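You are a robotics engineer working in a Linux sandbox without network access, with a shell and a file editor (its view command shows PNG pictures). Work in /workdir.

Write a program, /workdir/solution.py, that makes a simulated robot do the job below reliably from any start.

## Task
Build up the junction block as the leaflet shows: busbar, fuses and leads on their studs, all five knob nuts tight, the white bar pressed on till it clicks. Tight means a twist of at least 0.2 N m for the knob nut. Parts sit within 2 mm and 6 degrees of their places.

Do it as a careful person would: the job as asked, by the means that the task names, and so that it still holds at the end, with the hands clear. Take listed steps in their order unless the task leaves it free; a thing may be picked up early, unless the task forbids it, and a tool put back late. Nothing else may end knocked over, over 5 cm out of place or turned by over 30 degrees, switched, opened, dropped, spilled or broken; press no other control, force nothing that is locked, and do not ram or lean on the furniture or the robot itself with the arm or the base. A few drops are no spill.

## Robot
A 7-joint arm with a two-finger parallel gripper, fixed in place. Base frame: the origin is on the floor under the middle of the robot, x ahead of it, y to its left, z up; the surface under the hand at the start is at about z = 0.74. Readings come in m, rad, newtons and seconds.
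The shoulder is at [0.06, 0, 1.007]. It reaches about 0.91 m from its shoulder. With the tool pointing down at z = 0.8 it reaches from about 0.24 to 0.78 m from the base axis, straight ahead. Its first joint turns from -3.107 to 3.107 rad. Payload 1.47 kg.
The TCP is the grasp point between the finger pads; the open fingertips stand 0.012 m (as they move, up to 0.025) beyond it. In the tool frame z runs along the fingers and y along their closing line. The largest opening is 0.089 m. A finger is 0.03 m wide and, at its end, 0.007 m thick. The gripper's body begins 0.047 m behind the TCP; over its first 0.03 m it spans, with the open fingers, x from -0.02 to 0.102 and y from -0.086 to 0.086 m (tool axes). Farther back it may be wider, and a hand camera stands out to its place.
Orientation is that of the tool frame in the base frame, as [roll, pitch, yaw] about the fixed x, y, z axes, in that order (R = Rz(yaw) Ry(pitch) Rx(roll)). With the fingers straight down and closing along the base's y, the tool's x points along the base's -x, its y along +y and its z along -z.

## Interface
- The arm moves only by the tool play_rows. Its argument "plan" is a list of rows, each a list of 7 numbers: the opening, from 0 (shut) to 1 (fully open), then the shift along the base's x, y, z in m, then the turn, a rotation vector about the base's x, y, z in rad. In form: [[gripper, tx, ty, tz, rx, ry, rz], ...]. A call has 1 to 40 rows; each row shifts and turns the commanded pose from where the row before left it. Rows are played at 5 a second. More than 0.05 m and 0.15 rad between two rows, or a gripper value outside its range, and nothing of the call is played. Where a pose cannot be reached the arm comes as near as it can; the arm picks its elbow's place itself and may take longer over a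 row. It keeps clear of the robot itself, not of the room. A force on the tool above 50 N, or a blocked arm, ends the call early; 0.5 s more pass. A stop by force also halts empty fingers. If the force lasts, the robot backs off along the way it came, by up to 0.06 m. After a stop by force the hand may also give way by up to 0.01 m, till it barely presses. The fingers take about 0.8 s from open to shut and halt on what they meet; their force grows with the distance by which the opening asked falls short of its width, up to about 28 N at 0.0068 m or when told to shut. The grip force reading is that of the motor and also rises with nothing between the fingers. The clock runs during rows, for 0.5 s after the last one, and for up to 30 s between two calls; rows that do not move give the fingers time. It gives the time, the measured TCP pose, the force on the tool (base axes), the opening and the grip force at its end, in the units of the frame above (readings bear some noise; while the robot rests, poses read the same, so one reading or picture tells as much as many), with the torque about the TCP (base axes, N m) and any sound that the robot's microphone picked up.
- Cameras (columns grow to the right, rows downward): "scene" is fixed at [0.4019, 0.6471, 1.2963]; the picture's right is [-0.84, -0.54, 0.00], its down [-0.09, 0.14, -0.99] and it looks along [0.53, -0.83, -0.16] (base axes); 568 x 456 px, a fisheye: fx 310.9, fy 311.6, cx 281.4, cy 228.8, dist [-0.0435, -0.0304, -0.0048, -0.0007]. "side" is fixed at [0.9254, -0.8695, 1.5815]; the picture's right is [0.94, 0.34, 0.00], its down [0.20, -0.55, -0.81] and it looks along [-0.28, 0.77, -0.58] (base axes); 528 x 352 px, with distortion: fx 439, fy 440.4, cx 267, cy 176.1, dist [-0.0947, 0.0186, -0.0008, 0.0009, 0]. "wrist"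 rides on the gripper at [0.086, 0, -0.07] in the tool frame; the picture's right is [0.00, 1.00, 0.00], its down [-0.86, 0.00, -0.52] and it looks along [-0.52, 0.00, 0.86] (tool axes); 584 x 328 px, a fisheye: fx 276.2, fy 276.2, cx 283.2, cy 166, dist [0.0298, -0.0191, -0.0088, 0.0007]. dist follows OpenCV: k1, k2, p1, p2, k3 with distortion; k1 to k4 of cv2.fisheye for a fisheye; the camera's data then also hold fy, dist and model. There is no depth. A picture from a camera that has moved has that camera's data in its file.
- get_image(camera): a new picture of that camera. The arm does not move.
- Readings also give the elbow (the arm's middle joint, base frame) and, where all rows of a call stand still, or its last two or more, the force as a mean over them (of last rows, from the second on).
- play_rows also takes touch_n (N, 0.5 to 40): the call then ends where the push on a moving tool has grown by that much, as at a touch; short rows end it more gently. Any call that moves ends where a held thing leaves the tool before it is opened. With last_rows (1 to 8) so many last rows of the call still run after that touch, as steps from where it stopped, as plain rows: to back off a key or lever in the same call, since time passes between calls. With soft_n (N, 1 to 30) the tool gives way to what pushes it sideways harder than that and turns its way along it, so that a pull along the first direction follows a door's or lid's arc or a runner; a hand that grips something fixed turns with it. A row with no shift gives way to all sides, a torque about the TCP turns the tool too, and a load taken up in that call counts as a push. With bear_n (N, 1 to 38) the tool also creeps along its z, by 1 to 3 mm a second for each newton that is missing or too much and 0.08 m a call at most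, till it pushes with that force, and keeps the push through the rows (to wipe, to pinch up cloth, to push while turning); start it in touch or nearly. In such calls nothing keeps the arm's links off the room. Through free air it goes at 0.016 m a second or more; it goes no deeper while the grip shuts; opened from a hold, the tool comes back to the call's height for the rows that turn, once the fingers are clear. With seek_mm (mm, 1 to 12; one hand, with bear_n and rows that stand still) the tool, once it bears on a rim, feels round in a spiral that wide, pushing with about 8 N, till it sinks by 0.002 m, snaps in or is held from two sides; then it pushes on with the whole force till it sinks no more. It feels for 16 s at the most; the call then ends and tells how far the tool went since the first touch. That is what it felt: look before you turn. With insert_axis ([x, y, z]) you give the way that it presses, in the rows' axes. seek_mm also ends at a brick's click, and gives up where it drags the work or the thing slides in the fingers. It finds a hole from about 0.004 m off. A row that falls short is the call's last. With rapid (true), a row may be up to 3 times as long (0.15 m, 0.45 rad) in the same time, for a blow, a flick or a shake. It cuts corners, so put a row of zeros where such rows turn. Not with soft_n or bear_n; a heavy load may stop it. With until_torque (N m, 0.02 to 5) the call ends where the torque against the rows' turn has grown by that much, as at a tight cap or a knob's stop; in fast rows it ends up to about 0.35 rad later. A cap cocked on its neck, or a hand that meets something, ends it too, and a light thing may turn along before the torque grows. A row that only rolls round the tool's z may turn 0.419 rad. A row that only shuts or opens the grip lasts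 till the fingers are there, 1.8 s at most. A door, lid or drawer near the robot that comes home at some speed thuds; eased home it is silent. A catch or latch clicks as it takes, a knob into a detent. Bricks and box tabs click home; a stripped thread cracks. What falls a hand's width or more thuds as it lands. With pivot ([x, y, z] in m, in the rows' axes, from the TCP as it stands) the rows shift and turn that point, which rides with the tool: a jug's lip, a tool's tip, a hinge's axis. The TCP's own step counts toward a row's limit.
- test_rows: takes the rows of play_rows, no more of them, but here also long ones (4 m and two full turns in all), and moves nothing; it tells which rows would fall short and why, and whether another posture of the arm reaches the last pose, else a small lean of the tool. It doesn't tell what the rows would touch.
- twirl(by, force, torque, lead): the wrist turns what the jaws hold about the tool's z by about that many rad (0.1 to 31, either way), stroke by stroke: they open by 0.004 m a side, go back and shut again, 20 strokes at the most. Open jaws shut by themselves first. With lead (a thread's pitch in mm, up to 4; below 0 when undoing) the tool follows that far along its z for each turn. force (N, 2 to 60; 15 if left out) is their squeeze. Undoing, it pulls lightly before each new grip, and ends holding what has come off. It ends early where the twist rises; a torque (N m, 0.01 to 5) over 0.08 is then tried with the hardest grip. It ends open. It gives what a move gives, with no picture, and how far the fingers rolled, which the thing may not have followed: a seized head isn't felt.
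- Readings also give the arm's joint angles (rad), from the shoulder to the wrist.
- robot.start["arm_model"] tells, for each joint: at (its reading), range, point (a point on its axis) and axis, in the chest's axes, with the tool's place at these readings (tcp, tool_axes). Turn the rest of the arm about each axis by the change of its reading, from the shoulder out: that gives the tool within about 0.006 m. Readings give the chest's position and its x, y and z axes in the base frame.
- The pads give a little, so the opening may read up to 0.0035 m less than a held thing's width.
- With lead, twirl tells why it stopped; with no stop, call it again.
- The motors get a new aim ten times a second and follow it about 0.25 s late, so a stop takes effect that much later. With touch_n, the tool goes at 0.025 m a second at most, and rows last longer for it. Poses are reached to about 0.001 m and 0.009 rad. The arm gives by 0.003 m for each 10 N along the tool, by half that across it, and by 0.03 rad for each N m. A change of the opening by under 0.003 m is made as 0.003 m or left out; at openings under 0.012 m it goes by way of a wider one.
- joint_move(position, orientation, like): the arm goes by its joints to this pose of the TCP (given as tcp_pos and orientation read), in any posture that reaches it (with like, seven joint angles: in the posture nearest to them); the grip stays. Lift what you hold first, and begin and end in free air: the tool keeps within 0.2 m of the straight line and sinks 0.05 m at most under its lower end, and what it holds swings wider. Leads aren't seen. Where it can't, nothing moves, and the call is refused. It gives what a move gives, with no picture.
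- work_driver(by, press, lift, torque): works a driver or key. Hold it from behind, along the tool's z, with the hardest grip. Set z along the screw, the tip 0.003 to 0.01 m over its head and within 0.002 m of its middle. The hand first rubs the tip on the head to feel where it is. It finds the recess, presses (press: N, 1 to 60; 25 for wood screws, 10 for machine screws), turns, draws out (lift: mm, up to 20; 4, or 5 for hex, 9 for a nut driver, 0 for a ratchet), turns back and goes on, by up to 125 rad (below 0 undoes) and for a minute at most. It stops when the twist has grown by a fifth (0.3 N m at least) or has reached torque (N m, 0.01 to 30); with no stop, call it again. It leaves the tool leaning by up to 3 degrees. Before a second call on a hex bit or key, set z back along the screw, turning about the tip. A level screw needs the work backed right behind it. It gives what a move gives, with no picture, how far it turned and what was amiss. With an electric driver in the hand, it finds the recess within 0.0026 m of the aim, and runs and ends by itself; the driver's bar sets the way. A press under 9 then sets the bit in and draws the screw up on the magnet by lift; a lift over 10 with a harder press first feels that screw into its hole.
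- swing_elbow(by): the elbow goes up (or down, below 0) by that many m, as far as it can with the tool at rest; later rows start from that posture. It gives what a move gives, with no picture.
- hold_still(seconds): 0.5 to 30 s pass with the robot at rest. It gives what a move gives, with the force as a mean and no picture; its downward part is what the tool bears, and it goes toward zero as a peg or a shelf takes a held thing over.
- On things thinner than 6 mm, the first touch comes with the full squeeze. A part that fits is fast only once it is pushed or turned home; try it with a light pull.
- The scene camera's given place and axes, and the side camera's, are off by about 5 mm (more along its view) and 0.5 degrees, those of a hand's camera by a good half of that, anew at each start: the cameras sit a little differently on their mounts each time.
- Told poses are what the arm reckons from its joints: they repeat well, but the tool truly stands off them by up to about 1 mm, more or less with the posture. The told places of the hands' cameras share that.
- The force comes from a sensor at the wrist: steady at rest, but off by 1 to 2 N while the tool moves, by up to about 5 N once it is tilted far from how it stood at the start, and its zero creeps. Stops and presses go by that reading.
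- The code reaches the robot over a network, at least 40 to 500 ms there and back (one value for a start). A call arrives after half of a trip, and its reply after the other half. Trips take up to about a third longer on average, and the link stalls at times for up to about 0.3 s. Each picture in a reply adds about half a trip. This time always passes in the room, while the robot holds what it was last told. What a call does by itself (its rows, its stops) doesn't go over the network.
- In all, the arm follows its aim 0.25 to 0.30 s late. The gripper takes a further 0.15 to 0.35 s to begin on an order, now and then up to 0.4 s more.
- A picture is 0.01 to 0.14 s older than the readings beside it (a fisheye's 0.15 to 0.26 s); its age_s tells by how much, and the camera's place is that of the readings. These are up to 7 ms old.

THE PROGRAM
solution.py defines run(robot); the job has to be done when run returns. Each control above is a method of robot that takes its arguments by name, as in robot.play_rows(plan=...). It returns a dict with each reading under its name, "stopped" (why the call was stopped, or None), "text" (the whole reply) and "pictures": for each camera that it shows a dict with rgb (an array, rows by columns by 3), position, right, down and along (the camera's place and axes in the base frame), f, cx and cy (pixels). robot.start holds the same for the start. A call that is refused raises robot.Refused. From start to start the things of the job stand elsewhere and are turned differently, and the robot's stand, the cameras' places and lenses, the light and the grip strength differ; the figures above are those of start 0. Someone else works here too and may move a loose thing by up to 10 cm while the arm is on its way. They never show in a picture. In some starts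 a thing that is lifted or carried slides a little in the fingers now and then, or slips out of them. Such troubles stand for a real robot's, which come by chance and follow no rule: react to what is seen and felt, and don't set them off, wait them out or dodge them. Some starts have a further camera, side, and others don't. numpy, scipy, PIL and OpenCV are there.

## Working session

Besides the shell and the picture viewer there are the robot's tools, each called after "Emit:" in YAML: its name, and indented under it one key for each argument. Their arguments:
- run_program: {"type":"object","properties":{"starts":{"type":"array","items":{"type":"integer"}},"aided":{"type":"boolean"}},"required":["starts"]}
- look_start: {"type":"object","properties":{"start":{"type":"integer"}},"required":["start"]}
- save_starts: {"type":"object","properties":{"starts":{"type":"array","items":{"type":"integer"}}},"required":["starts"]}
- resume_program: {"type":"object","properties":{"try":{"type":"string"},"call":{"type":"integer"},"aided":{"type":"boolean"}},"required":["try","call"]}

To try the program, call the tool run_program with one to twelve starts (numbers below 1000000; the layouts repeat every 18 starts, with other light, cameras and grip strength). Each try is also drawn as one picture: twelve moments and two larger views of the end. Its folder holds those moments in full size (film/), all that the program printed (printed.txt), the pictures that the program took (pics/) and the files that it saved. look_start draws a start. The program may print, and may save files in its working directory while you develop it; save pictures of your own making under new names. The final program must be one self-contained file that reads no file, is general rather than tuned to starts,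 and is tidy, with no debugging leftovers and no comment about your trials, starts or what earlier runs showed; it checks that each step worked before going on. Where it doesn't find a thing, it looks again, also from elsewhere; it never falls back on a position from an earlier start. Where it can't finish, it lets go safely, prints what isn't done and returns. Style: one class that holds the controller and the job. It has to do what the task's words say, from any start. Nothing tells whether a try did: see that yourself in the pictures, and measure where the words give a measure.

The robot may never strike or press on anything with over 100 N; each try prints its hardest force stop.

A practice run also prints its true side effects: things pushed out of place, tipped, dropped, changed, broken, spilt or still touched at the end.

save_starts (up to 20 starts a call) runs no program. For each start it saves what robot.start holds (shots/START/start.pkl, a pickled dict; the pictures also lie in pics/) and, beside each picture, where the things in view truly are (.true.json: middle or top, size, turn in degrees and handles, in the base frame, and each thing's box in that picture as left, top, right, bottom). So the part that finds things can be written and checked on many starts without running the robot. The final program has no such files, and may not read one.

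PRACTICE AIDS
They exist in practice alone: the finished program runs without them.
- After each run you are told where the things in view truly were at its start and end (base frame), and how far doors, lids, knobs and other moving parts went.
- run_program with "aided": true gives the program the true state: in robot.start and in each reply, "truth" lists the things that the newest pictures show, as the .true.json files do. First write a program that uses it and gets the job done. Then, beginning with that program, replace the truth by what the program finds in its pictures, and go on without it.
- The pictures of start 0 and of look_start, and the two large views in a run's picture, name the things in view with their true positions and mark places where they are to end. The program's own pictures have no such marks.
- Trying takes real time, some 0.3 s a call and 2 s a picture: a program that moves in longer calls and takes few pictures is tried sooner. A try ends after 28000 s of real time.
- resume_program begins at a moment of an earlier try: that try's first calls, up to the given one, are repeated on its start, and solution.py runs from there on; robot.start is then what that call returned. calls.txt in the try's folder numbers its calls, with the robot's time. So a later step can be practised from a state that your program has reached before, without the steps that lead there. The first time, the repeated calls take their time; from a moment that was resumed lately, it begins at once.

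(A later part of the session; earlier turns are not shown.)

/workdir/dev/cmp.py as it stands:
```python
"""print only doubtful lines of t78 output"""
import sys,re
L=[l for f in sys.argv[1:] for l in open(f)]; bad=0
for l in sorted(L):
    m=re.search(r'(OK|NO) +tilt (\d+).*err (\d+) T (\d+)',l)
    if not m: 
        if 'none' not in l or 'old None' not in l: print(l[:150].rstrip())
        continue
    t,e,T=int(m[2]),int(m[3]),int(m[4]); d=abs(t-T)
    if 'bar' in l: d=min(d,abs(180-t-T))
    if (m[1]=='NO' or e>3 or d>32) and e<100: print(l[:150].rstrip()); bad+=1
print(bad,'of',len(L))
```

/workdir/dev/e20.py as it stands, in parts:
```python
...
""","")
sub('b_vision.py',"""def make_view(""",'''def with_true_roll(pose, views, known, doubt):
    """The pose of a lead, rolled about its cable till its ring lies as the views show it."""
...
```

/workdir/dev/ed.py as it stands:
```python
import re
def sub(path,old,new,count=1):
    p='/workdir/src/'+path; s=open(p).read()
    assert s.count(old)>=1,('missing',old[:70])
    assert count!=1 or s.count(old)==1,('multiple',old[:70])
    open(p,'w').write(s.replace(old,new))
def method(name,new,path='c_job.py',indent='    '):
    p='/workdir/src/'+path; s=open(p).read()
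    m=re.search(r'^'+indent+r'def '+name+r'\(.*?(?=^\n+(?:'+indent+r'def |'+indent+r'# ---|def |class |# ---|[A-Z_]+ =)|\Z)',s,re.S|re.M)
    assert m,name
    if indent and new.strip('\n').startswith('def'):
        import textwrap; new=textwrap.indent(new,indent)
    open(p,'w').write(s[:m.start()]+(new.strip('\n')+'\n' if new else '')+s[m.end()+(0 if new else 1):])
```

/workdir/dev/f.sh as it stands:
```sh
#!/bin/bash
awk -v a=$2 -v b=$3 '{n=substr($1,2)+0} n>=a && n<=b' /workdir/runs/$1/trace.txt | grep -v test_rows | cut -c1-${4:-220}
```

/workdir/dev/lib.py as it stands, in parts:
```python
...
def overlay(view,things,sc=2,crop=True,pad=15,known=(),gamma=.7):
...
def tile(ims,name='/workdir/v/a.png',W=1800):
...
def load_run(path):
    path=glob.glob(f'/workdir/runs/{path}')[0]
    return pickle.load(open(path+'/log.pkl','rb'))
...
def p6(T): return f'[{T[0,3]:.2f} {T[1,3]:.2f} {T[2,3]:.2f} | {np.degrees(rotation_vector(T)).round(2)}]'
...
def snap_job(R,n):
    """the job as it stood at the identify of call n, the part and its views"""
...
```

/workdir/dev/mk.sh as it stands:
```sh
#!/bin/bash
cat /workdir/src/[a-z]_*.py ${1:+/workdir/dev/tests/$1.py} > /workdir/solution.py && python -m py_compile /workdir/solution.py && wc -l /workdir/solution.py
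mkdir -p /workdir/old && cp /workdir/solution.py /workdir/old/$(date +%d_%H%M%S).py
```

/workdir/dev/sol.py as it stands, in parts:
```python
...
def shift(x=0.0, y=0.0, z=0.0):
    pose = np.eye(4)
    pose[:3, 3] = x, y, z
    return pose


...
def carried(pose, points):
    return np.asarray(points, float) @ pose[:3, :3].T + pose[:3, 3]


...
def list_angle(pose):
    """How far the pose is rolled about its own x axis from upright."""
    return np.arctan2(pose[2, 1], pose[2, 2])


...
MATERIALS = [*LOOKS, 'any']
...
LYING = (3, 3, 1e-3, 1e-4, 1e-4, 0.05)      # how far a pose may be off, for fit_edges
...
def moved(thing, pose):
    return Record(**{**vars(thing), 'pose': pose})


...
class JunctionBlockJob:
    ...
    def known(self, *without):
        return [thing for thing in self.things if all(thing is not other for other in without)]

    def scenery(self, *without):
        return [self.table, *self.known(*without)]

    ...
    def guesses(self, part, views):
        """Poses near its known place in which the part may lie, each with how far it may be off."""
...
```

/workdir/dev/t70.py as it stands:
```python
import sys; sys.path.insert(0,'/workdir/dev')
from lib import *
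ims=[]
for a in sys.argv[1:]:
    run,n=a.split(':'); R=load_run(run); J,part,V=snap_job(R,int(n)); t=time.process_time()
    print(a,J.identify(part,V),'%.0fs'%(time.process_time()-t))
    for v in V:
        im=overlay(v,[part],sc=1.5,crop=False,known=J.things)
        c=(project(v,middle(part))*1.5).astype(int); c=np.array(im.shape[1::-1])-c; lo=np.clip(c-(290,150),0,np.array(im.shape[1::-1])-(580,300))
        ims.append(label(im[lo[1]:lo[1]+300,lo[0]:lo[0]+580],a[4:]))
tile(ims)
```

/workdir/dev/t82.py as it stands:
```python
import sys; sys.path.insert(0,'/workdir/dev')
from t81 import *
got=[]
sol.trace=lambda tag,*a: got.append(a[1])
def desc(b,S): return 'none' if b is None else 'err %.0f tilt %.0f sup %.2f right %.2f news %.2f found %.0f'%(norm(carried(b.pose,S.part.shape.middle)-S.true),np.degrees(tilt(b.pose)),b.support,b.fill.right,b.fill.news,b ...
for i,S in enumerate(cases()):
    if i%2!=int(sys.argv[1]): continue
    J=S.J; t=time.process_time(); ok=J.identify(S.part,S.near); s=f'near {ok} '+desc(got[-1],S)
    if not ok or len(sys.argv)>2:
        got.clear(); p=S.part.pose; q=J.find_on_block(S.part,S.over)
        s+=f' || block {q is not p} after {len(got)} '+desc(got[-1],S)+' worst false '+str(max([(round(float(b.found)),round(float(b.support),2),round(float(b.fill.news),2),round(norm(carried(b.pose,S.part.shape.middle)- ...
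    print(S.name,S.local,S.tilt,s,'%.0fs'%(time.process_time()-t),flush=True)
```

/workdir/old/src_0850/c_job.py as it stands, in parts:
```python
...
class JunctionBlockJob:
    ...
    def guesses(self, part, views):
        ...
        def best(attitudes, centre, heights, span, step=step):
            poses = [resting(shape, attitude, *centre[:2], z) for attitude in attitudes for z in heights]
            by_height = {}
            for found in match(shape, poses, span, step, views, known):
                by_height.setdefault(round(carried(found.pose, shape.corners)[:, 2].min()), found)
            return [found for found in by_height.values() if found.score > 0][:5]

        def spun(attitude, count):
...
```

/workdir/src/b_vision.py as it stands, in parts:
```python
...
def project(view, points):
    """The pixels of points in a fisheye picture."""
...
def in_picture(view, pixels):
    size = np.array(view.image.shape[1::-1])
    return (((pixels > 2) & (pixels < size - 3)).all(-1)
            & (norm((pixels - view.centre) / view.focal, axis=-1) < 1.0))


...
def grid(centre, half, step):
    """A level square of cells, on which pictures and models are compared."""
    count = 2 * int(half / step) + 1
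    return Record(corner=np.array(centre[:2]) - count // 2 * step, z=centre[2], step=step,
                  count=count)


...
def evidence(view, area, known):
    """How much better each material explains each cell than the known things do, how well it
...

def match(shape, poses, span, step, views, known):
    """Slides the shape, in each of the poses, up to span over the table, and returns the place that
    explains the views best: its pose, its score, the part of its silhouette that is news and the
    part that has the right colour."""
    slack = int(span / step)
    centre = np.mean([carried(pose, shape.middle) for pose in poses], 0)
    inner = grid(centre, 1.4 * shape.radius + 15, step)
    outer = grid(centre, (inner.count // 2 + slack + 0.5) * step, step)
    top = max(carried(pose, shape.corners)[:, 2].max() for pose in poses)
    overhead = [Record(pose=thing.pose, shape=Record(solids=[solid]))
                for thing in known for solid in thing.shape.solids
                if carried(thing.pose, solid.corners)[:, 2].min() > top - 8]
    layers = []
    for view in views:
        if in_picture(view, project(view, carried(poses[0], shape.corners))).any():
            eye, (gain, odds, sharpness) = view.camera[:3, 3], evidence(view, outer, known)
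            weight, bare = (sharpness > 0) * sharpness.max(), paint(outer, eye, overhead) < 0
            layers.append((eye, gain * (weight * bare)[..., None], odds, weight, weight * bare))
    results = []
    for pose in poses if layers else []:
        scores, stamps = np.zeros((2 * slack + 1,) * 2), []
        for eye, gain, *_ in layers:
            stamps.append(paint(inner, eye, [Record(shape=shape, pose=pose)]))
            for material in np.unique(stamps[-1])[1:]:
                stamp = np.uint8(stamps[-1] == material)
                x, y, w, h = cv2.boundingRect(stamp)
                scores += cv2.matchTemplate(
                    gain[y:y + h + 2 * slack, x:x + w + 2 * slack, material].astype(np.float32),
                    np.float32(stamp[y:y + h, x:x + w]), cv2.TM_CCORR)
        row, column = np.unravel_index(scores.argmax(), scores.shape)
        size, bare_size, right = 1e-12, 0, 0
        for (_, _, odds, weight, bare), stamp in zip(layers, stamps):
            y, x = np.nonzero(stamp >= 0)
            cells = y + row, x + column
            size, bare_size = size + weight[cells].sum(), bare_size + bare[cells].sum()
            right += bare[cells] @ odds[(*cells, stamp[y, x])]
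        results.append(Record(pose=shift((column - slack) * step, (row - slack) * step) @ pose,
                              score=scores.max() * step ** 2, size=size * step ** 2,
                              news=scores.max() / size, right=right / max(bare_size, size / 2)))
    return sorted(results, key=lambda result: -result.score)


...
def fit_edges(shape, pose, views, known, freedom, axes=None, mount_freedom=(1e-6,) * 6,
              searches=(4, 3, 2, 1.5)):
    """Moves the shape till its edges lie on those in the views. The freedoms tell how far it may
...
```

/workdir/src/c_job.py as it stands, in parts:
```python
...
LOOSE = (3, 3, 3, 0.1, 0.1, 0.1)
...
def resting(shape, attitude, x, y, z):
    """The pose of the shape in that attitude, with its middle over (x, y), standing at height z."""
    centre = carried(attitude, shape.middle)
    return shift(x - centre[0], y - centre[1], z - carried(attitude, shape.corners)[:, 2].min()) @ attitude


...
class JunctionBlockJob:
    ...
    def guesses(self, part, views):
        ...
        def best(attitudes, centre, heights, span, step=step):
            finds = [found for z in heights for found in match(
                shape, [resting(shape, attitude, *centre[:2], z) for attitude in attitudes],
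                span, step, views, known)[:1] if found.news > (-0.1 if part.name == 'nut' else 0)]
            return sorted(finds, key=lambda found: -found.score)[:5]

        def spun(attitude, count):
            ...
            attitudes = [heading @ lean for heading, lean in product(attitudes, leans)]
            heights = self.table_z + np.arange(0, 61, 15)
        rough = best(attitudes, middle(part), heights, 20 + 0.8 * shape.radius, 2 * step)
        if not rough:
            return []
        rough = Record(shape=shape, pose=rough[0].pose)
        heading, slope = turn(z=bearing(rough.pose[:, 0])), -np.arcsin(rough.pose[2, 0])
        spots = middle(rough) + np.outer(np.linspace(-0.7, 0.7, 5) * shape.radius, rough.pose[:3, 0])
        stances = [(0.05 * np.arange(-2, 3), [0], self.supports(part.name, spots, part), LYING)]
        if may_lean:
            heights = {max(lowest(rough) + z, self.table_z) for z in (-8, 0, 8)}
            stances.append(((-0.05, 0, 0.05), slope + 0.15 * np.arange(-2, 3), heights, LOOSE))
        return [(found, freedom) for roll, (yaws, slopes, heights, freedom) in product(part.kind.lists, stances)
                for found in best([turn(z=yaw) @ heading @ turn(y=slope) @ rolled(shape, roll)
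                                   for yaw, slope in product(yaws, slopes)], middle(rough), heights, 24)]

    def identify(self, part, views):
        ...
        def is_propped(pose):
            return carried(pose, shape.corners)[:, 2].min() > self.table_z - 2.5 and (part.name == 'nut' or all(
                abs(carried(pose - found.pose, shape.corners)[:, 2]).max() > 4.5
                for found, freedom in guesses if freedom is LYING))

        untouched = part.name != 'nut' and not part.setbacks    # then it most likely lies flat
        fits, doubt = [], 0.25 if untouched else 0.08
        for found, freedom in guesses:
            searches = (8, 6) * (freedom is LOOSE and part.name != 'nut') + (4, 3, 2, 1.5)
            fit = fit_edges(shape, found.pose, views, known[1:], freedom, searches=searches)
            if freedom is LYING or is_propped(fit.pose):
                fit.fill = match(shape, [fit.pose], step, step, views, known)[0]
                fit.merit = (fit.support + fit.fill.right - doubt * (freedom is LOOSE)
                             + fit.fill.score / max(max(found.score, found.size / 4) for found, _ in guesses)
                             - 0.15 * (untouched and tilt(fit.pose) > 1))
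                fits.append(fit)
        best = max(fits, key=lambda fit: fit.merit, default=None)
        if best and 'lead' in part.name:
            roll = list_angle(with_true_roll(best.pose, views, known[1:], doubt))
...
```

```bash
cat /tmp/bash_jobs.1000/1f3d4fcad268/stdout; cd /workdir; (OMP_NUM_THREADS=1 timeout 500 python3 dev/t82.py 0 > /tmp/b0 2>&1 & OMP_NUM_THREADS=1 timeout 500 python3 dev/t82.py 1 > /tmp/b1 2>&1; wait); sort /tmp/b0 /tmp/b1 | sed 's/near False.*||//' | cut -c1-150
```

```text
13 of 171
start1012 586 bar NO  tilt 14 sup 0.27 right 0.64 news 0.26 err 19 T 156 8s | old ('87.7', '0.50', '0.83', 9)
start1012 92 busbar OK  tilt 0 sup 0.26 right 0.80 news 0.56 err 6 T 0 13s | old ('0.0', '0.61', '0.89', 1)
start1022 303 yellow lead NO  tilt 59 sup 0.31 right 0.53 news 0.29 err 45 T 150 12s | old ('120.0', '0.27', '0.55', 13)
start1029 133 busbar OK  tilt 46 sup 0.29 right 0.80 news 0.65 err 7 T 0 3s | old ('0.0', '0.61', '0.88', 1)
start1071 330 red lead NO  tilt 133 sup 0.30 right 0.58 news 0.26 err 18 T 7 32s | old ('61.8', '0.19', '0.55', 90)
start1071 348 red lead OK  tilt 10 sup 0.38 right 0.74 news 0.54 err 15 T 7 31s | old None
start1071 378 red lead OK  tilt 9 sup 0.34 right 0.75 news 0.55 err 15 T 7 30s | old None
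start1104 70 busbar OK  tilt 46 sup 0.35 right 0.93 news 0.89 err 7 T 180 7s | old ('0.0', '0.61', '0.90', 1)
start1116 71 busbar NO  tilt 90 sup 0.39 right 0.55 news 0.24 err 5 T 90 14s | old None
start1141 504 red lead NO  tilt 65 sup 0.27 right 0.63 news 0.29 err 6 T 22 27s | old ('12.5', '0.33', '0.65', 5)
start1141 513 red lead NO  tilt 65 sup 0.28 right 0.65 news 0.30 err 6 T 22 31s | old ('56.7', '0.31', '0.65', 8)
start1144 70 busbar NO  tilt 46 sup 0.20 right 0.82 news 0.72 err 7 T 180 9s | old ('0.0', '0.66', '0.89', 1)
start1170 338 yellow lead OK  tilt 122 sup 0.45 right 0.67 news 0.44 err 17 T 161 18s | old ('18.2', '0.55', '0.87', 0)
start135 172 busbar NO  tilt 46 sup 0.20 right 0.79 news 0.75 err 4 T 6 2s | old ('0.0', '0.39', '0.81', 7)
start135 388 blue lead NO  tilt 179 sup 0.31 right 0.64 news 0.23 err 56 T 161 22s | old ('60.8', '0.25', '0.73', 61)
15 of 171
114.0 [-60.  28.  42.] 72  block True after 1 err 0 tilt 70 sup 0.26 right 0.96 news 0.06 found 75 worst false None 18s
114.1 [-25. -82.  44.] 0 near True err 1 tilt 0 sup 0.36 right 0.97 news 0.20 found 96 8s
114.3 [-1. 55. 66.] 0 near True err 1 tilt 0 sup 0.39 right 0.92 news 0.58 found 110 14s
114.4 [-1.  0. 67.] 0 near True err 1 tilt 0 sup 0.30 right 0.94 news 0.45 found 84 13s
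119.2 [-98.  15.  34.] 71  block True after 15 err 2 tilt 70 sup 0.30 right 0.97 news 0.01 found 75 worst false (20, 0.12, -0.01, 38) 201s
120.1 [  7. -18.  57.] 0 near True err 1 tilt 0 sup 0.33 right 0.95 news 0.59 found 91 13s
120.2 [-43. -22.  44.] 0 near True err 2 tilt 0 sup 0.33 right 0.96 news -0.02 found 96 7s
121.0 [-33.  24.  45.] 180  block True after 1 err 1 tilt 180 sup 0.32 right 0.84 news 0.17 found 84 worst false None 31s
121.1 [ 22. -69.  44.] 0 near True err 2 tilt 0 sup 0.35 right 0.91 news 0.29 found 99 8s
121.2 [-105.  -17.   36.] 90  block True after 1 err 3 tilt 96 sup 0.29 right 0.87 news 0.03 found 66 worst false None 24s
121.3 [-100.  -82.   37.] 0 near True err 2 tilt 0 sup 0.28 right 0.97 news 0.18 found 75 4s
122.3 [-51.  56.  69.] 0 near True err 2 tilt 0 sup 0.28 right 0.92 news 0.29 found 79 16s
123.1 [  6. -79.  45.] 0 near True err 3 tilt 0 sup 0.32 right 0.93 news 0.40 found 87 10s
123.2 [ -1. -56.  67.] 0 near True err 2 tilt 0 sup 0.28 right 0.94 news 0.48 found 78 18s
123.3 [-105.  -17.   35.] 71  block True after 10 err 2 tilt 70 sup 0.27 right 0.93 news 0.01 found 63 worst false (13, 0.06, -0.01, 82) 125s
124.3 [-30.  28.  43.] 90 near True err 1 tilt 90 sup 0.25 right 0.92 news 0.04 found 70 16s
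124.4 [  6. -22.  57.] 0 near True err 1 tilt 0 sup 0.31 right 0.95 news 0.50 found 88 10s
154:326 [-20.  24.  44.] 0 near True err 1 tilt 0 sup 0.43 right 0.96 news 0.10 found 120 9s
157:388 [-53.  25.  42.] 90  block True after 1 err 2 tilt 90 sup 0.26 right 0.92 news 0.04 found 72 worst false None 23s
160:295 [-113.  -32.   37.] 180  block True after 1 err 4 tilt 166 sup 0.25 right 0.89 news 0.25 found 61 worst false None 17s
```

```bash
cd /workdir && cat > /tmp/e5.py <<'EOF'
import sys; sys.path.insert(0,'/workdir/dev')
from ed import *
sub('c_job.py','''            finds = [found for z in heights for found in match(
                shape, [resting(shape, attitude, *centre[:2], z) for attitude in attitudes],
                span, step, views, known)[:1] if found.news > (-0.1 if part.name == 'nut' else 0)]
            return sorted(finds, key=lambda found: -found.score)[:5]
''','''            poses = [resting(shape, attitude, *centre[:2], z) for attitude in attitudes for z in heights]
            by_height, least = {}, -0.1 if part.name == 'nut' else 0
            for found in match(shape, poses, span, step, views, known):
                by_height.setdefault(round(carried(found.pose, shape.corners)[:, 2].min()), found)
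            return [found for found in by_height.values() if found.news > least][:5]
''')
method('paint','''
def paint(area, eye, things, ground=-1, undersides=False):
    """The material that the things show in each cell of the area, as seen from the eye, or else the
    height of their undersides."""
    canvas = np.full((area.count, area.count), ground, np.int16)
    solids = [(carried(thing.pose, solid.corners), solid)
              for thing in things for solid in thing.shape.solids if solid.material]
    ceiling = eye[2] - 10
    for corners, solid in sorted(solids, key=lambda entry: entry[0][:, 2].max()):
        below = corners[:, 2] < ceiling
        if not below.all():
            a, b = np.moveaxis(corners[solid.edges[np.ptp(1 * below[solid.edges], 1) > 0]], 1, 0)
            corners = np.vstack([corners[below],
                                 a + (b - a) * (ceiling - a[:, 2:]) / (b - a)[:, 2:]])
        if below.any():
            flat = eye[:2] + (corners - eye)[:, :2] * (area.z - eye[2]) / (corners - eye)[:, 2:]
            cells = ((flat - area.corner) / area.step * 16).round().astype(np.int32)
            value = round(corners[:, 2].min()) if undersides else MATERIALS.index(solid.material)
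            cv2.fillConvexPoly(canvas, cv2.convexHull(cells), value, shift=4)
    return canvas
''','b_vision.py','')
method('match','''
def match(shape, poses, span, step, views, known):
    """Slides the shape, in each of the poses, up to span over the table, to where it explains the
    views best. Returns for each, the best first, its pose, score and size, the part of its silhouette
    that is news and the part that has the right colour. What lies overhead does not count."""
    slack = int(span / step)
    centre = np.mean([carried(pose, shape.middle) for pose in poses], 0)
    inner = grid(centre, 1.4 * shape.radius + 15, step)
    outer = grid(centre, (inner.count // 2 + slack + 0.5) * step, step)
    layers = []
    for view in views:
        if in_picture(view, project(view, carried(poses[0], shape.corners))).any():
            eye, (gain, odds, sharpness) = view.camera[:3, 3], evidence(view, outer, known)
            layers.append(Record(eye=eye, gain=gain, odds=odds, weight=(sharpness > 0) * sharpness.max(),
                                 undersides=paint(outer, eye, known, undersides=True)))
    results = []
    for pose in poses if layers else []:
        scores, top = np.zeros((2 * slack + 1,) * 2), carried(pose, shape.corners)[:, 2].max()
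        for layer in layers:
            layer.stamp = paint(inner, layer.eye, [Record(shape=shape, pose=pose)])
            layer.bare = layer.weight * (layer.undersides < top - 8)
            for material in np.unique(layer.stamp)[1:]:
                stamp = np.uint8(layer.stamp == material)
                x, y, w, h = cv2.boundingRect(stamp)
                window = np.s_[y:y + h + 2 * slack, x:x + w + 2 * slack]
                scores += cv2.matchTemplate(np.float32(layer.gain[window][..., material] * layer.bare[window]),
                                            np.float32(stamp[y:y + h, x:x + w]), cv2.TM_CCORR)
        row, column = np.unravel_index(scores.argmax(), scores.shape)
        size, bare, right = 1e-12, 0, 0
        for layer in layers:
            y, x = np.nonzero(layer.stamp >= 0)
            cells = y + row, x + column
            size, bare = size + layer.weight[cells].sum(), bare + layer.bare[cells].sum()
            right += layer.bare[cells] @ layer.odds[(*cells, layer.stamp[y, x])]
        results.append(Record(pose=shift((column - slack) * step, (row - slack) * step) @ pose,
                              score=scores.max() * step ** 2, size=size * step ** 2,
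                              news=scores.max() / size, right=right / max(bare, size / 2)))
    return sorted(results, key=lambda result: -result.score)
''','b_vision.py','')
EOF
python3 /tmp/e5.py
(OMP_NUM_THREADS=1 python3 dev/t78.py '058*' 0 2 > /tmp/a0 2>&1 & OMP_NUM_THREADS=1 python3 dev/t78.py '058*' 1 2 > /tmp/a1 2>&1; wait); python3 dev/cmp.py /tmp/a0 /tmp/a1;  (OMP_NUM_THREADS=1 timeout 500 python3 dev/t82.py 0 > /tmp/b0 2>&1 & OMP_NUM_THREADS=1 timeout 500 python3 dev/t82.py 1 > /tmp/b1 2>&1; wait); sort /tmp/b0 /tmp/b1 | sed 's/near False.*||//' | cut -c1-150
```

```text
Still running in the background as job /tmp/bash_jobs.1000/890b26176c01 (pid 15836).
```

```bash
cat /tmp/bash_jobs.1000/890b26176c01/stdout
```

```text
start1012 110 busbar OK  tilt 9 sup 0.42 right 0.78 news 0.66 err 7 T 0 8s | old ('0.0', '0.60', '0.86', 1)
start1012 248 yellow fuse NO  tilt 180 sup 0.23 right 0.21 news 0.02 err 92 T 180 3s | old None
start1012 586 bar OK  tilt 91 sup 0.51 right 0.86 news 0.70 err 7 T 156 5s | old ('87.7', '0.50', '0.83', 9)
start1012 92 busbar OK  tilt 5 sup 0.40 right 0.83 news 0.61 err 6 T 0 11s | old ('0.0', '0.61', '0.89', 1)
start1022 303 yellow lead NO  tilt 64 sup 0.25 right 0.38 news -0.01 err 17 T 150 8s | old ('120.0', '0.27', '0.55', 13)
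start1029 133 busbar OK  tilt 46 sup 0.29 right 0.80 news 0.65 err 7 T 0 2s | old ('0.0', '0.61', '0.88', 1)
start1029 155 busbar NO  tilt 46 sup 0.21 right 0.79 news 0.61 err 4 T 180 9s | old ('2.1', '0.72', '0.91', 1)
start1029 166 busbar OK  tilt 29 sup 0.55 right 0.91 news 0.83 err 4 T 180 9s | old ('1.0', '0.86', '0.92', 1)
start1029 177 busbar OK  tilt 46 sup 0.36 right 0.84 news 0.70 err 7 T 180 9s | old ('0.0', '0.51', '0.91', 1)
start1029 188 busbar OK  tilt 30 sup 0.52 right 0.91 news 0.82 err 4 T 180 11s | old ('1.0', '0.85', '0.92', 1)
start1029 199 busbar OK  tilt 46 sup 0.32 right 0.84 news 0.69 err 7 T 180 8s | old ('0.0', '0.52', '0.91', 1)
start1029 210 busbar OK  tilt 46 sup 0.33 right 0.84 news 0.70 err 7 T 180 9s | old ('1.6', '0.84', '0.92', 1)
start1029 221 busbar OK  tilt 30 sup 0.53 right 0.90 news 0.82 err 4 T 180 10s | old ('0.0', '0.56', '0.91', 1)
start1029 232 busbar NO  tilt 46 sup 0.22 right 0.87 news 0.75 err 4 T 180 10s | old ('0.0', '0.51', '0.92', 1)
start1029 243 busbar OK  tilt 30 sup 0.50 right 0.90 news 0.80 err 5 T 180 10s | old ('0.0', '0.54', '0.92', 1)
start1029 254 busbar OK  tilt 46 sup 0.36 right 0.84 news 0.70 err 7 T 180 9s | old ('0.0', '0.51', '0.91', 1)
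start1029 265 busbar OK  tilt 46 sup 0.35 right 0.84 news 0.70 err 7 T 180 9s | old ('0.0', '0.51', '0.91', 1)
start1029 276 busbar OK  tilt 46 sup 0.32 right 0.84 news 0.69 err 7 T 180 9s | old ('0.0', '0.50', '0.91', 1)
start1029 287 busbar OK  tilt 30 sup 0.55 right 0.91 news 0.82 err 4 T 180 9s | old ('1.7', '0.82', '0.92', 1)
start1029 298 busbar OK  tilt 30 sup 0.52 right 0.89 news 0.80 err 5 T 180 9s | old ('1.4', '0.83', '0.92', 1)
start1029 309 busbar NO  tilt 46 sup 0.22 right 0.87 news 0.75 err 4 T 180 9s | old ('0.0', '0.52', '0.92', 1)
start1071 330 red lead OK  tilt 5 sup 0.37 right 0.77 news 0.51 err 7 T 7 17s | old ('61.8', '0.19', '0.55', 90)
start1071 92 busbar OK  tilt 4 sup 0.47 right 0.93 news 0.83 err 9 T 4 7s | old ('4.1', '0.61', '0.92', 1)
start1103 477 red lead OK  tilt 60 sup 0.33 right 0.76 news 0.63 err 7 T 0 12s | old ('0.1', '0.34', '0.78', 5)
start1104 117 blue fuse NO  tilt 180 sup 0.29 right 0.08 news 0.01 err 88 T 0 4s | old None
start1116 71 busbar NO  tilt 90 sup 0.39 right 0.55 news 0.24 err 5 T 90 10s | old None
start1141 504 red lead NO  tilt 52 sup 0.26 right 0.62 news 0.25 err 6 T 22 19s | old ('12.5', '0.33', '0.65', 5)
start1141 513 red lead NO  tilt 51 sup 0.27 right 0.64 news 0.31 err 5 T 22 20s | old ('56.7', '0.31', '0.65', 8)
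start1144 70 busbar NO  tilt 46 sup 0.21 right 0.82 news 0.72 err 7 T 180 7s | old ('0.0', '0.66', '0.89', 1)
start1170 119 blue fuse NO  tilt 90 sup 0.21 right 0.62 news 0.29 err 3 T 154 6s | old None
start135 172 busbar NO  tilt 46 sup 0.20 right 0.79 news 0.75 err 4 T 6 2s | old ('0.0', '0.39', '0.81', 7)
start135 388 blue lead OK  tilt 5 sup 0.54 right 0.62 news 0.24 err 44 T 161 16s | old ('60.8', '0.25', '0.73', 61)
start135 575 bar NO  tilt 7 sup 0.17 right 0.72 news 0.47 err 16 T 5 3s | old ('90.0', '0.14', '0.64', 14)
33 of 171
114.0 [-60.  28.  42.] 72  block True after 1 err 0 tilt 70 sup 0.26 right 0.96 news 0.06 found 76 worst false None 14s
114.1 [-25. -82.  44.] 0 near True err 1 tilt 0 sup 0.36 right 0.97 news 0.20 found 96 6s
114.3 [-1. 55. 66.] 0 near True err 1 tilt 0 sup 0.39 right 0.92 news 0.58 found 110 9s
114.4 [-1.  0. 67.] 0 near True err 1 tilt 0 sup 0.30 right 0.94 news 0.45 found 84 9s
119.2 [-98.  15.  34.] 71  block True after 15 err 2 tilt 70 sup 0.33 right 0.96 news 0.01 found 80 worst false (26, 0.13, -0.0, 29) 149s
120.1 [  7. -18.  57.] 0 near True err 1 tilt 0 sup 0.33 right 0.95 news 0.59 found 91 8s
120.2 [-43. -22.  44.] 0 near True err 2 tilt 0 sup 0.33 right 0.96 news -0.02 found 96 6s
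121.0 [-33.  24.  45.] 180  block True after 1 err 1 tilt 180 sup 0.32 right 0.84 news 0.17 found 84 worst false None 18s
121.1 [ 22. -69.  44.] 0 near True err 2 tilt 0 sup 0.35 right 0.91 news 0.29 found 99 7s
121.2 [-105.  -17.   36.] 90  block True after 1 err 3 tilt 96 sup 0.29 right 0.87 news 0.03 found 66 worst false None 15s
121.3 [-100.  -82.   37.] 0 near True err 2 tilt 0 sup 0.28 right 0.97 news 0.18 found 75 4s
122.3 [-51.  56.  69.] 0 near True err 2 tilt 0 sup 0.28 right 0.92 news 0.29 found 79 11s
123.1 [  6. -79.  45.] 0 near True err 3 tilt 0 sup 0.32 right 0.93 news 0.40 found 87 8s
123.2 [ -1. -56.  67.] 0 near True err 2 tilt 0 sup 0.28 right 0.94 news 0.48 found 78 11s
123.3 [-105.  -17.   35.] 71  block True after 10 err 2 tilt 70 sup 0.27 right 0.93 news 0.01 found 63 worst false (18, 0.07, -0.02, 95) 80s
124.3 [-30.  28.  43.] 90 near True err 1 tilt 90 sup 0.25 right 0.92 news 0.04 found 70 10s
124.4 [  6. -22.  57.] 0 near True err 1 tilt 0 sup 0.31 right 0.95 news 0.50 found 88 7s
154:326 [-20.  24.  44.] 0 near True err 1 tilt 0 sup 0.43 right 0.96 news 0.10 found 120 6s
157:388 [-53.  25.  42.] 90  block True after 1 err 2 tilt 90 sup 0.26 right 0.92 news 0.04 found 72 worst false None 15s
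160:295 [-113.  -32.   37.] 180  block True after 1 err 3 tilt 167 sup 0.25 right 0.89 news 0.26 found 57 worst false None 12s
```

```bash
cd /workdir && cat > /tmp/e6.py <<'EOF'
import sys; sys.path.insert(0,'/workdir/dev')
from ed import *
sub('b_vision.py','''        scores, top = np.zeros((2 * slack + 1,) * 2), carried(pose, shape.corners)[:, 2].max()
''','''        scores, heights = np.zeros((2 * slack + 1,) * 2), carried(pose, shape.corners)[:, 2]
''')
sub('b_vision.py','''(layer.undersides < top - 8)''','''(layer.undersides < max(heights.max() - 8, heights.mean()))''')
EOF
python3 /tmp/e6.py; python3 - <<'EOF'
import re
s=open('/workdir/src/b_vision.py').read()
s=s.replace('''        scores, heights = np.zeros((2 * slack + 1,) * 2), carried(pose, shape.corners)[:, 2]
''','''        scores, heights = np.zeros((2 * slack + 1,) * 2), carried(pose, shape.corners)[:, 2]
        overhead = max(heights.max() - 8, heights.mean())
''').replace('(layer.undersides < max(heights.max() - 8, heights.mean()))','(layer.undersides < overhead)')
open('/workdir/src/b_vision.py','w').write(s)
EOF
(OMP_NUM_THREADS=1 python3 dev/t78.py '058*' 0 2 > /tmp/a0 2>&1 & OMP_NUM_THREADS=1 python3 dev/t78.py '058*' 1 2 > /tmp/a1 2>&1; wait); python3 dev/cmp.py /tmp/a0 /tmp/a1
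```

```text
Still running in the background as job /tmp/bash_jobs.1000/a079d0814d33 (pid 16125).
```

```bash
cat /tmp/bash_jobs.1000/a079d0814d33/stdout
```

```text
start1012 248 yellow fuse NO  tilt 0 sup 0.00 right 0.22 news 0.02 err 90 T 180 3s | old None
start1012 586 bar OK  tilt 91 sup 0.51 right 0.86 news 0.70 err 7 T 156 4s | old ('87.7', '0.50', '0.83', 9)
start1022 303 yellow lead NO  tilt 64 sup 0.25 right 0.38 news -0.01 err 17 T 150 7s | old ('120.0', '0.27', '0.55', 13)
start1071 330 red lead OK  tilt 5 sup 0.37 right 0.77 news 0.51 err 7 T 7 15s | old ('61.8', '0.19', '0.55', 90)
start1103 477 red lead OK  tilt 60 sup 0.33 right 0.76 news 0.63 err 7 T 0 11s | old ('0.1', '0.34', '0.78', 5)
start1104 117 blue fuse NO  tilt 166 sup 0.23 right 0.00 news 0.00 err 94 T 0 4s | old None
start1116 71 busbar NO  tilt 90 sup 0.39 right 0.55 news 0.24 err 5 T 90 7s | old None
start1141 504 red lead NO  tilt 52 sup 0.26 right 0.62 news 0.25 err 6 T 22 16s | old ('12.5', '0.33', '0.65', 5)
start1141 513 red lead NO  tilt 51 sup 0.27 right 0.64 news 0.31 err 5 T 22 16s | old ('56.7', '0.31', '0.65', 8)
start1144 164 yellow fuse NO  tilt 89 sup 0.28 right 0.01 news -0.00 err 77 T 180 4s | old None
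start1170 119 blue fuse NO  tilt 90 sup 0.21 right 0.62 news 0.29 err 3 T 154 6s | old None
start135 172 busbar OK  tilt 0 sup 0.39 right 0.81 news 0.77 err 7 T 6 2s | old ('0.0', '0.39', '0.81', 7)
start135 388 blue lead OK  tilt 5 sup 0.54 right 0.62 news 0.24 err 44 T 161 16s | old ('60.8', '0.25', '0.73', 61)
start135 575 bar NO  tilt 7 sup 0.17 right 0.72 news 0.47 err 16 T 5 3s | old ('90.0', '0.14', '0.64', 14)
14 of 171
```

```bash
cd /workdir && dev/f.sh 058_start1103 455 520 200; cat > dev/t84.py <<'EOF'
import sys; sys.path.insert(0,'/workdir/dev')
from lib import *
R=load_run('058_start1103'); J,part,V=snap_job(R,477); known=J.scenery(part); ims=[]
G=J.guesses(part,V)
for f,fr in G:
    if fr is LYING and abs(list_angle(f.pose))<.1:
        fit=fit_edges(part.shape,f.pose,V,known[1:],LYING); print(p6(f.pose),'%.2f'%f.news,p6(fit.pose),fit.support)
        if f.pose[2,3]<742:
            for v in V:
                g=fit_edges(part.shape,fit.pose,[v],known[1:],LYING,searches=(8,6,4,3,2,1.5)); print('  single',p6(g.pose),g.support)
                ims.append(overlay(v,[moved(part,fit.pose)],sc=2,known=known[1:]))
tile(ims)
for e in R['log'][468:477]:
    if e[0]=='get_image': print([(x['centre'],x.get('tilt'),x.get('turn')) for x in e[2]['truth'] if 'red' in x['name']], e[2]['pictures']['wrist'].get('age_s'))
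EOF
OMP_NUM_THREADS=1 python3 dev/t84.py
```

```text
#455 t=820 identify red lead at [602.7 340.  746.2] yaw 18 tilt 0.1 list 0 sup 0.61 right 0.88 news 0.83 [(0, 2.49), (119, 2.15), (119, 2.12)] TRUE [-1.7  2.  -0.2] tilt 0
#458 t=828 hover [-0.83 -0.33  0.  ] sup 0.73 right 0.86 cost 0.3 state [  0.54 683.67 765.91  -0.24   0.     0.  ] q7 0.443
#461 t=833 gripped short 0.0 F=[ 0.1 -0.7  0.3] Tz=-0.01 w=12.9 
#462 t=833 reference [0.2 0.7 0.0 | [-0.  -0.   0.2]] 0.52  w=12.9 TRUE [ 0.5 -1.3  0.1] tilt 0
#465 t=838 !! play_rows  ['heard: thud'] [0.6909, 0.2173, 0.851] 0.0249
#466 t=839 DROP red lead over [-55.  70. 111.] 0.0
#466 PRINT red lead: a move ended early (the held thing left the tool (practice))
#477 t=859 identify red lead at [638.1 280.8 746.2] yaw 8 tilt 0.1 list 0 sup 0.34 right 0.78 news 0.69 [(0, 2.09), (60, 2.05), (119, 2.03)] TRUE [-2.1  4.2 -0.2] tilt 0
#480 t=876 hover [-0.28  0.    0.  ] sup 0.35 right 0.79 cost 0.3 state [  0.43 685.38 765.91  -0.29   0.     0.  ] q7 0.487
#483 t=882 gripped short 0.0 F=[-0.5 -0.7  0.1] Tz=0.00 w=12.9 
#484 t=882 reference [-0.5 0.7 -0.0 | [-0. -0.  0.]] 0.55  w=12.9 TRUE [-0.5 -1.7  0.2] tilt 0
#488 t=886 inspect [-0.0 -0.3 0.0 | [-0.  -0.   0.1]] 0.64 [-0.0 -0.3 0.0 | [-0.   0.   0.1]] 0.64 px 0.0 w=12.9 TRUE [-0.1 -3.1  0.4] tilt 0
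#490 t=890 thread short -0.1 block [-0.23  0.08] sup 0.60 off [ 0.17  0.77 -0.14] F=[-0.9 -1.   1.9] Tz=0.01 w=12.9
#493 t=893 seated red lead [0.2 0.8 -0.0 | [-0.   0.   0.2]] sup 0.66 right 0.81
#502 t=907 identify bar at [729.7 542.  746.7] yaw 52 tilt 0.0 list -0 sup 0.40 right 0.89 news 0.81 [(0, 2.28), (90, 2.12)] TRUE [-1.7  3.   0.3] tilt 0
#505 t=912 hover [-0.24 -0.46 -0.  ] sup 0.86 right 0.98 cost 3.1 state [  0.67 822.31 769.73   0.24   0.13  -0.53] q7 -0.084
#508 t=917 gripped short 0.0 F=[-0.8 -0.4  0.3] Tz=-0.03 w=16.0 
#509 t=917 reference [-0.1 0.4 0.0 | [ 0.1 -0.  -0.1]] 0.56  w=16.0 TRUE [ 1.6 -2.2  0.6] tilt 0
#513 t=927 down short -0.1 F=[-0.5 -0.5  0.1] Tz=-0.10 w=16.0 [  0.62 638.02 770.1    1.56   0.55  -0.  ]
[725.58 292.53 739.95 | [ 0.   -0.06  8.4 ]] 0.74 [725.86 293.50 739.95 | [ 0.   -0.06  8.26]] 0.34173909238396566
  single [725.45 294.38 739.95 | [ 0.   -0.06  8.58]] 0.4021735385854718
  single [724.68 298.27 739.95 | [ 0.01 -0.06 10.06]] 0.688943070690494
  single [724.89 298.41 739.95 | [ 0.01 -0.06 10.28]] 0.5914359775135073
[725.58 289.72 747.95 | [ 0.   -0.06  8.4 ]] 0.43 [725.73 289.19 747.95 | [ 0.   -0.06  8.42]] 0.2419069958910616
[728.39 289.72 749.95 | [ 0.   -0.06  8.4 ]] 0.33 [728.34 290.46 749.95 | [ 0.   -0.06  9.18]] 0.24921824550122554
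[([0.636, 0.285, 0.746], 0, None)] 0.204
[([0.636, 0.285, 0.746], 0, None)] 0.199
[([0.636, 0.285, 0.746], 0, None)] 0.209
```

```bash
cd /workdir && python3 - <<'EOF'
import sys; sys.path.insert(0,'/workdir/dev')
from ed import *
sub('c_job.py','0.05 * np.arange(-2, 3), [0]','0.025 * np.arange(-3, 4), [0]')
EOF
OMP_NUM_THREADS=1 python3 dev/t70.py 058_start1103:477 058_start135:172 | cut -c1-200
(OMP_NUM_THREADS=1 timeout 550 python3 dev/mock.py 0 0 1 2 3 4 5 6 7 8 > /tmp/a0 2>&1 & OMP_NUM_THREADS=1 timeout 550 python3 dev/mock.py 0 9 10 11 12 13 14 15 16 17 > /tmp/a1 2>&1; wait); cat /tmp/a0 /tmp/a1 | cut -c1-260
```

```text
  identify red lead (array([638. , 281.1, 746.2]), 'tilt 0 sup 0.37 right 0.82 news 0.73') [(119, 749, 0.38, 2.13), (0, 740, 0.37, 2.13), (119, 749, 0.35, 2.08), (179, 753, 0.35, 2.05)]
058_start1103:477 True 13s
  identify busbar (array([ 289.8, -303.8,  742. ]), 'tilt 0 sup 0.39 right 0.81 news 0.77') [(0, 741, 0.39, 2.21), (45, 748, 0.16, 1.94), (45, 748, 0.12, 1.79), (0, 758, 0.21, 1.66)]
058_start135:172 True 2s
0 OK picks 18 {'rest': (0.5, 'busbar', 'lower', 'lower'), 'leaflet': (22.5, 'red lead', 'glide', 'travel')} {} 73s
1 OK picks 14 {'rest': (1.5, 'busbar', 'lower', 'lower'), 'leaflet': (16.9, 'nut', 'lower', 'lower')} {} 29s
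2 OK picks 15 {'rest': (1.5, 'busbar', 'lower', 'lower'), 'leaflet': (16.6, 'blue lead', 'lower', 'lower')} {} 36s
3 OK picks 16 {'rest': (3.3, 'busbar', 'lower', 'lower'), 'leaflet': (34.9, 'nut', 'lower', 'lower')} {} 47s
4 OK picks 18 {'rest': (0.0, 'busbar', 'lower', 'lower'), 'leaflet': (20.5, 'nut', 'lower', 'lower')} {} 57s
5 OK picks 19 {'rest': (0.0, 'busbar', 'lower', 'lower'), 'leaflet': (27.9, 'busbar', 'glide', 'travel')} {} 59s
6 OK picks 12 {'rest': (0.0, 'busbar', 'lower', 'lower'), 'leaflet': (8.1, 'bar', 'glide', 'travel')} {} 45s
7 OK picks 16 {'rest': (0.0, 'busbar', 'lower', 'lower'), 'leaflet': (29.6, 'blue fuse', 'glide', 'travel')} {} 24s
8 OK picks 19 {'rest': (0.0, 'busbar', 'lower', 'lower'), 'leaflet': (14.9, 'nut', 'lower', 'lower')} {} 100s
9 OK picks 13 {'rest': (1.5, 'busbar', 'lower', 'lower'), 'leaflet': (25.9, 'nut', 'glide', 'travel')} {} 25s
10 OK picks 14 {'rest': (1.5, 'busbar', 'lower', 'lower'), 'leaflet': (34.3, 'bar', 'lower', 'lower')} {} 25s
11 OK picks 14 {'rest': (1.5, 'busbar', 'lower', 'lower'), 'leaflet': (22.9, 'nut', 'lower', 'lower')} {} 30s
12 OK picks 12 {'rest': (0.0, 'busbar', 'lower', 'lower'), 'leaflet': (17.5, 'nut', 'lower', 'lower')} {} 26s
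13 OK picks 16 {'rest': (0.0, 'busbar', 'lower', 'lower'), 'leaflet': (14.0, 'nut', 'lower', 'lower')} {} 36s
14 OK picks 15 {'rest': (0.0, 'busbar', 'lower', 'lower'), 'leaflet': (19.3, 'nut', 'lower', 'lower')} {} 45s
15 OK picks 15 {'rest': (1.5, 'busbar', 'lower', 'lower'), 'leaflet': (27.8, 'nut', 'lower', 'lower')} {} 69s
16 OK picks 15 {'rest': (1.5, 'busbar', 'lower', 'lower'), 'leaflet': (23.7, 'nut', 'lower', 'lower')} {} 31s
17 OK picks 14 {'rest': (0.0, 'busbar', 'lower', 'lower'), 'leaflet': (30.5, 'nut', 'lower', 'lower')} {} 23s
```

```bash
cd /workdir && cat > dev/t84.py <<'EOF'
import sys; sys.path.insert(0,'/workdir/dev')
from lib import *
R=load_run('058_start1103'); J,part,V=snap_job(R,477); known=J.scenery(part); ims=[]
G=J.guesses(part,V)
for f,fr in G:
    if fr is LYING and abs(list_angle(f.pose))<.1 and f.pose[2,3]<742:
        print(p6(f.pose),f.news)
        for s in ((4,3,2,1.5),(6,4,3,2,1.5),(8,6,4,3,2,1.5)):
            fit=fit_edges(part.shape,f.pose,V,known[1:],LYING,searches=s); m=match(part.shape,[fit.pose],1.4,1.4,V,known)[0]; print(s,p6(fit.pose),fit.support,m.news,m.right)
        for v in V:
            ims.append(overlay(v,[moved(part,fit.pose)],sc=2,known=known[1:]))
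tile(ims)
EOF
OMP_NUM_THREADS=1 python3 dev/t84.py
```

```text
[725.23 294.71 739.95 | [ 0.01 -0.06  9.83]] 0.7833248616130336
(4, 3, 2, 1.5) [725.69 294.33 739.95 | [ 0.   -0.06  8.56]] 0.3702715435003169 0.7344656967191244 0.8270883
(6, 4, 3, 2, 1.5) [724.72 298.35 739.95 | [ 0.01 -0.06 10.08]] 0.6136073374810498 0.7853969939699736 0.85275483
(8, 6, 4, 3, 2, 1.5) [724.73 298.35 739.95 | [ 0.01 -0.06 10.09]] 0.6164953867259997 0.7860309776390665 0.8529881
```

```bash
cd /workdir && python3 - <<'EOF'
import sys; sys.path.insert(0,'/workdir/dev')
from ed import *
sub('c_job.py','0.025 * np.arange(-3, 4), [0]','0.03 * np.arange(-2, 3), [0]')
sub('c_job.py','''            searches = (8, 6) * (freedom is LOOSE and part.name != 'nut') + (4, 3, 2, 1.5)
            fit = fit_edges(shape, found.pose, views, known[1:], freedom, searches=searches)
''','''            fit = max((fit_edges(shape, found.pose, views, known[1:], freedom, searches=(*wide, 4, 3, 2, 1.5))
                       for wide in ((), (8, 6))[:1 + (part.name != 'nut')]), key=lambda fit: fit.support)
''')
EOF
(OMP_NUM_THREADS=1 python3 dev/t78.py '058*' 0 2 > /tmp/a0 2>&1 & OMP_NUM_THREADS=1 python3 dev/t78.py '058*' 1 2 > /tmp/a1 2>&1; wait); python3 dev/cmp.py /tmp/a0 /tmp/a1 | grep -v 'old None'; dev/mk.sh
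```

```text
Still running in the background as job /tmp/bash_jobs.1000/9fd82f029175 (pid 16239).
```

```bash
cat /tmp/bash_jobs.1000/9fd82f029175/stdout; cd /workdir; grep -c 'def script' solution.py; cat dev/summ.py
```

```text
start1012 586 bar OK  tilt 23 sup 0.52 right 0.84 news 0.66 err 8 T 156 6s | old ('87.7', '0.50', '0.83', 9)
start1022 303 yellow lead NO  tilt 64 sup 0.25 right 0.38 news -0.01 err 17 T 150 12s | old ('120.0', '0.27', '0.55', 13)
start1071 330 red lead OK  tilt 5 sup 0.37 right 0.77 news 0.51 err 7 T 7 19s | old ('61.8', '0.19', '0.55', 90)
start1141 504 red lead NO  tilt 52 sup 0.26 right 0.62 news 0.25 err 6 T 22 19s | old ('12.5', '0.33', '0.65', 5)
start1141 513 red lead NO  tilt 51 sup 0.27 right 0.64 news 0.31 err 5 T 22 18s | old ('56.7', '0.31', '0.65', 8)
start135 172 busbar OK  tilt 0 sup 0.39 right 0.81 news 0.77 err 7 T 6 3s | old ('0.0', '0.39', '0.81', 7)
start135 388 blue lead OK  tilt 5 sup 0.54 right 0.62 news 0.24 err 44 T 161 21s | old ('60.8', '0.25', '0.73', 61)
start135 575 bar OK  tilt 0 sup 0.25 right 0.73 news 0.51 err 14 T 5 4s | old ('90.0', '0.14', '0.64', 14)
13 of 171
1812 /workdir/solution.py
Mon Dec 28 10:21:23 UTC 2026
0
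import sys,glob,re
for d in sorted(sum([glob.glob('/workdir/runs/'+a) for a in sys.argv[1:]],[])):
    L=open(d+'/trace.txt').read().split('\n'); out=[]; last=''
    for l in L:
        w=l.split()
        if len(w)<3: continue
        f=lambda key:float(re.search(key+r' (-?[\d.]+)',l).group(1))
        if w[1]=='PRINT' and 'built up' not in l: out.append(w[0]+' '+' '.join(w[2:])[:70])
        elif w[2]=='identify':
            last=' '.join(w[3:5]).replace(' at','')
            if 'none' in l or f('sup')<.29 or f('right')<.76: out.append(f'{w[0]} weak id {last} '+('none' if 'none' in l else f'sup {f("sup")} right {f("right")}'))
        elif w[2]=='hover' and (f('sup')<.25 or f('right')<.65): out.append(f'{w[0]} hover {last} sup {f("sup")} right {f("right")}')
        elif w[2]=='gripped' and f('short')>0: out.append(f'{w[0]} grip short {f("short")} {last}')
        elif w[2]=='thread' and f('short')>(12 if 'nut' in last else 8 if last=='bar' else 4): out.append(f'{w[0]} thread {last} short {f("short")}')
        elif w[2]=='start' and w[3:5]!=['True','True']: out.append(f'{w[0]} start {w[3:7]}')
        elif w[2]=='stroke' and w[4]!='True': out.append(f'{w[0]} stroke stop left {w[3]}')
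        elif w[2]=='twirl' and 'torque asked' not in l: out.append(f'{w[0]} twirl again')
        elif w[2]=='press' and not('snap' in l and w[3]=='31'): out.append(f'{w[0]} press {w[3]} {"snap" in l}')
        elif w[2]=='seated' and (f('sup')<.27 or f('right')<.72): out.append(f'{w[0]} seated {last} sup {f("sup")} right {f("right")}')
        elif w[2] in('down','wipe','unwind'): out.append(f'{w[0]} {w[2]} {last}')
        elif 'Traceback' in l: out.append('CRASH')
    print(d[-12:],L[-2][:32],'|','; '.join(out))
```

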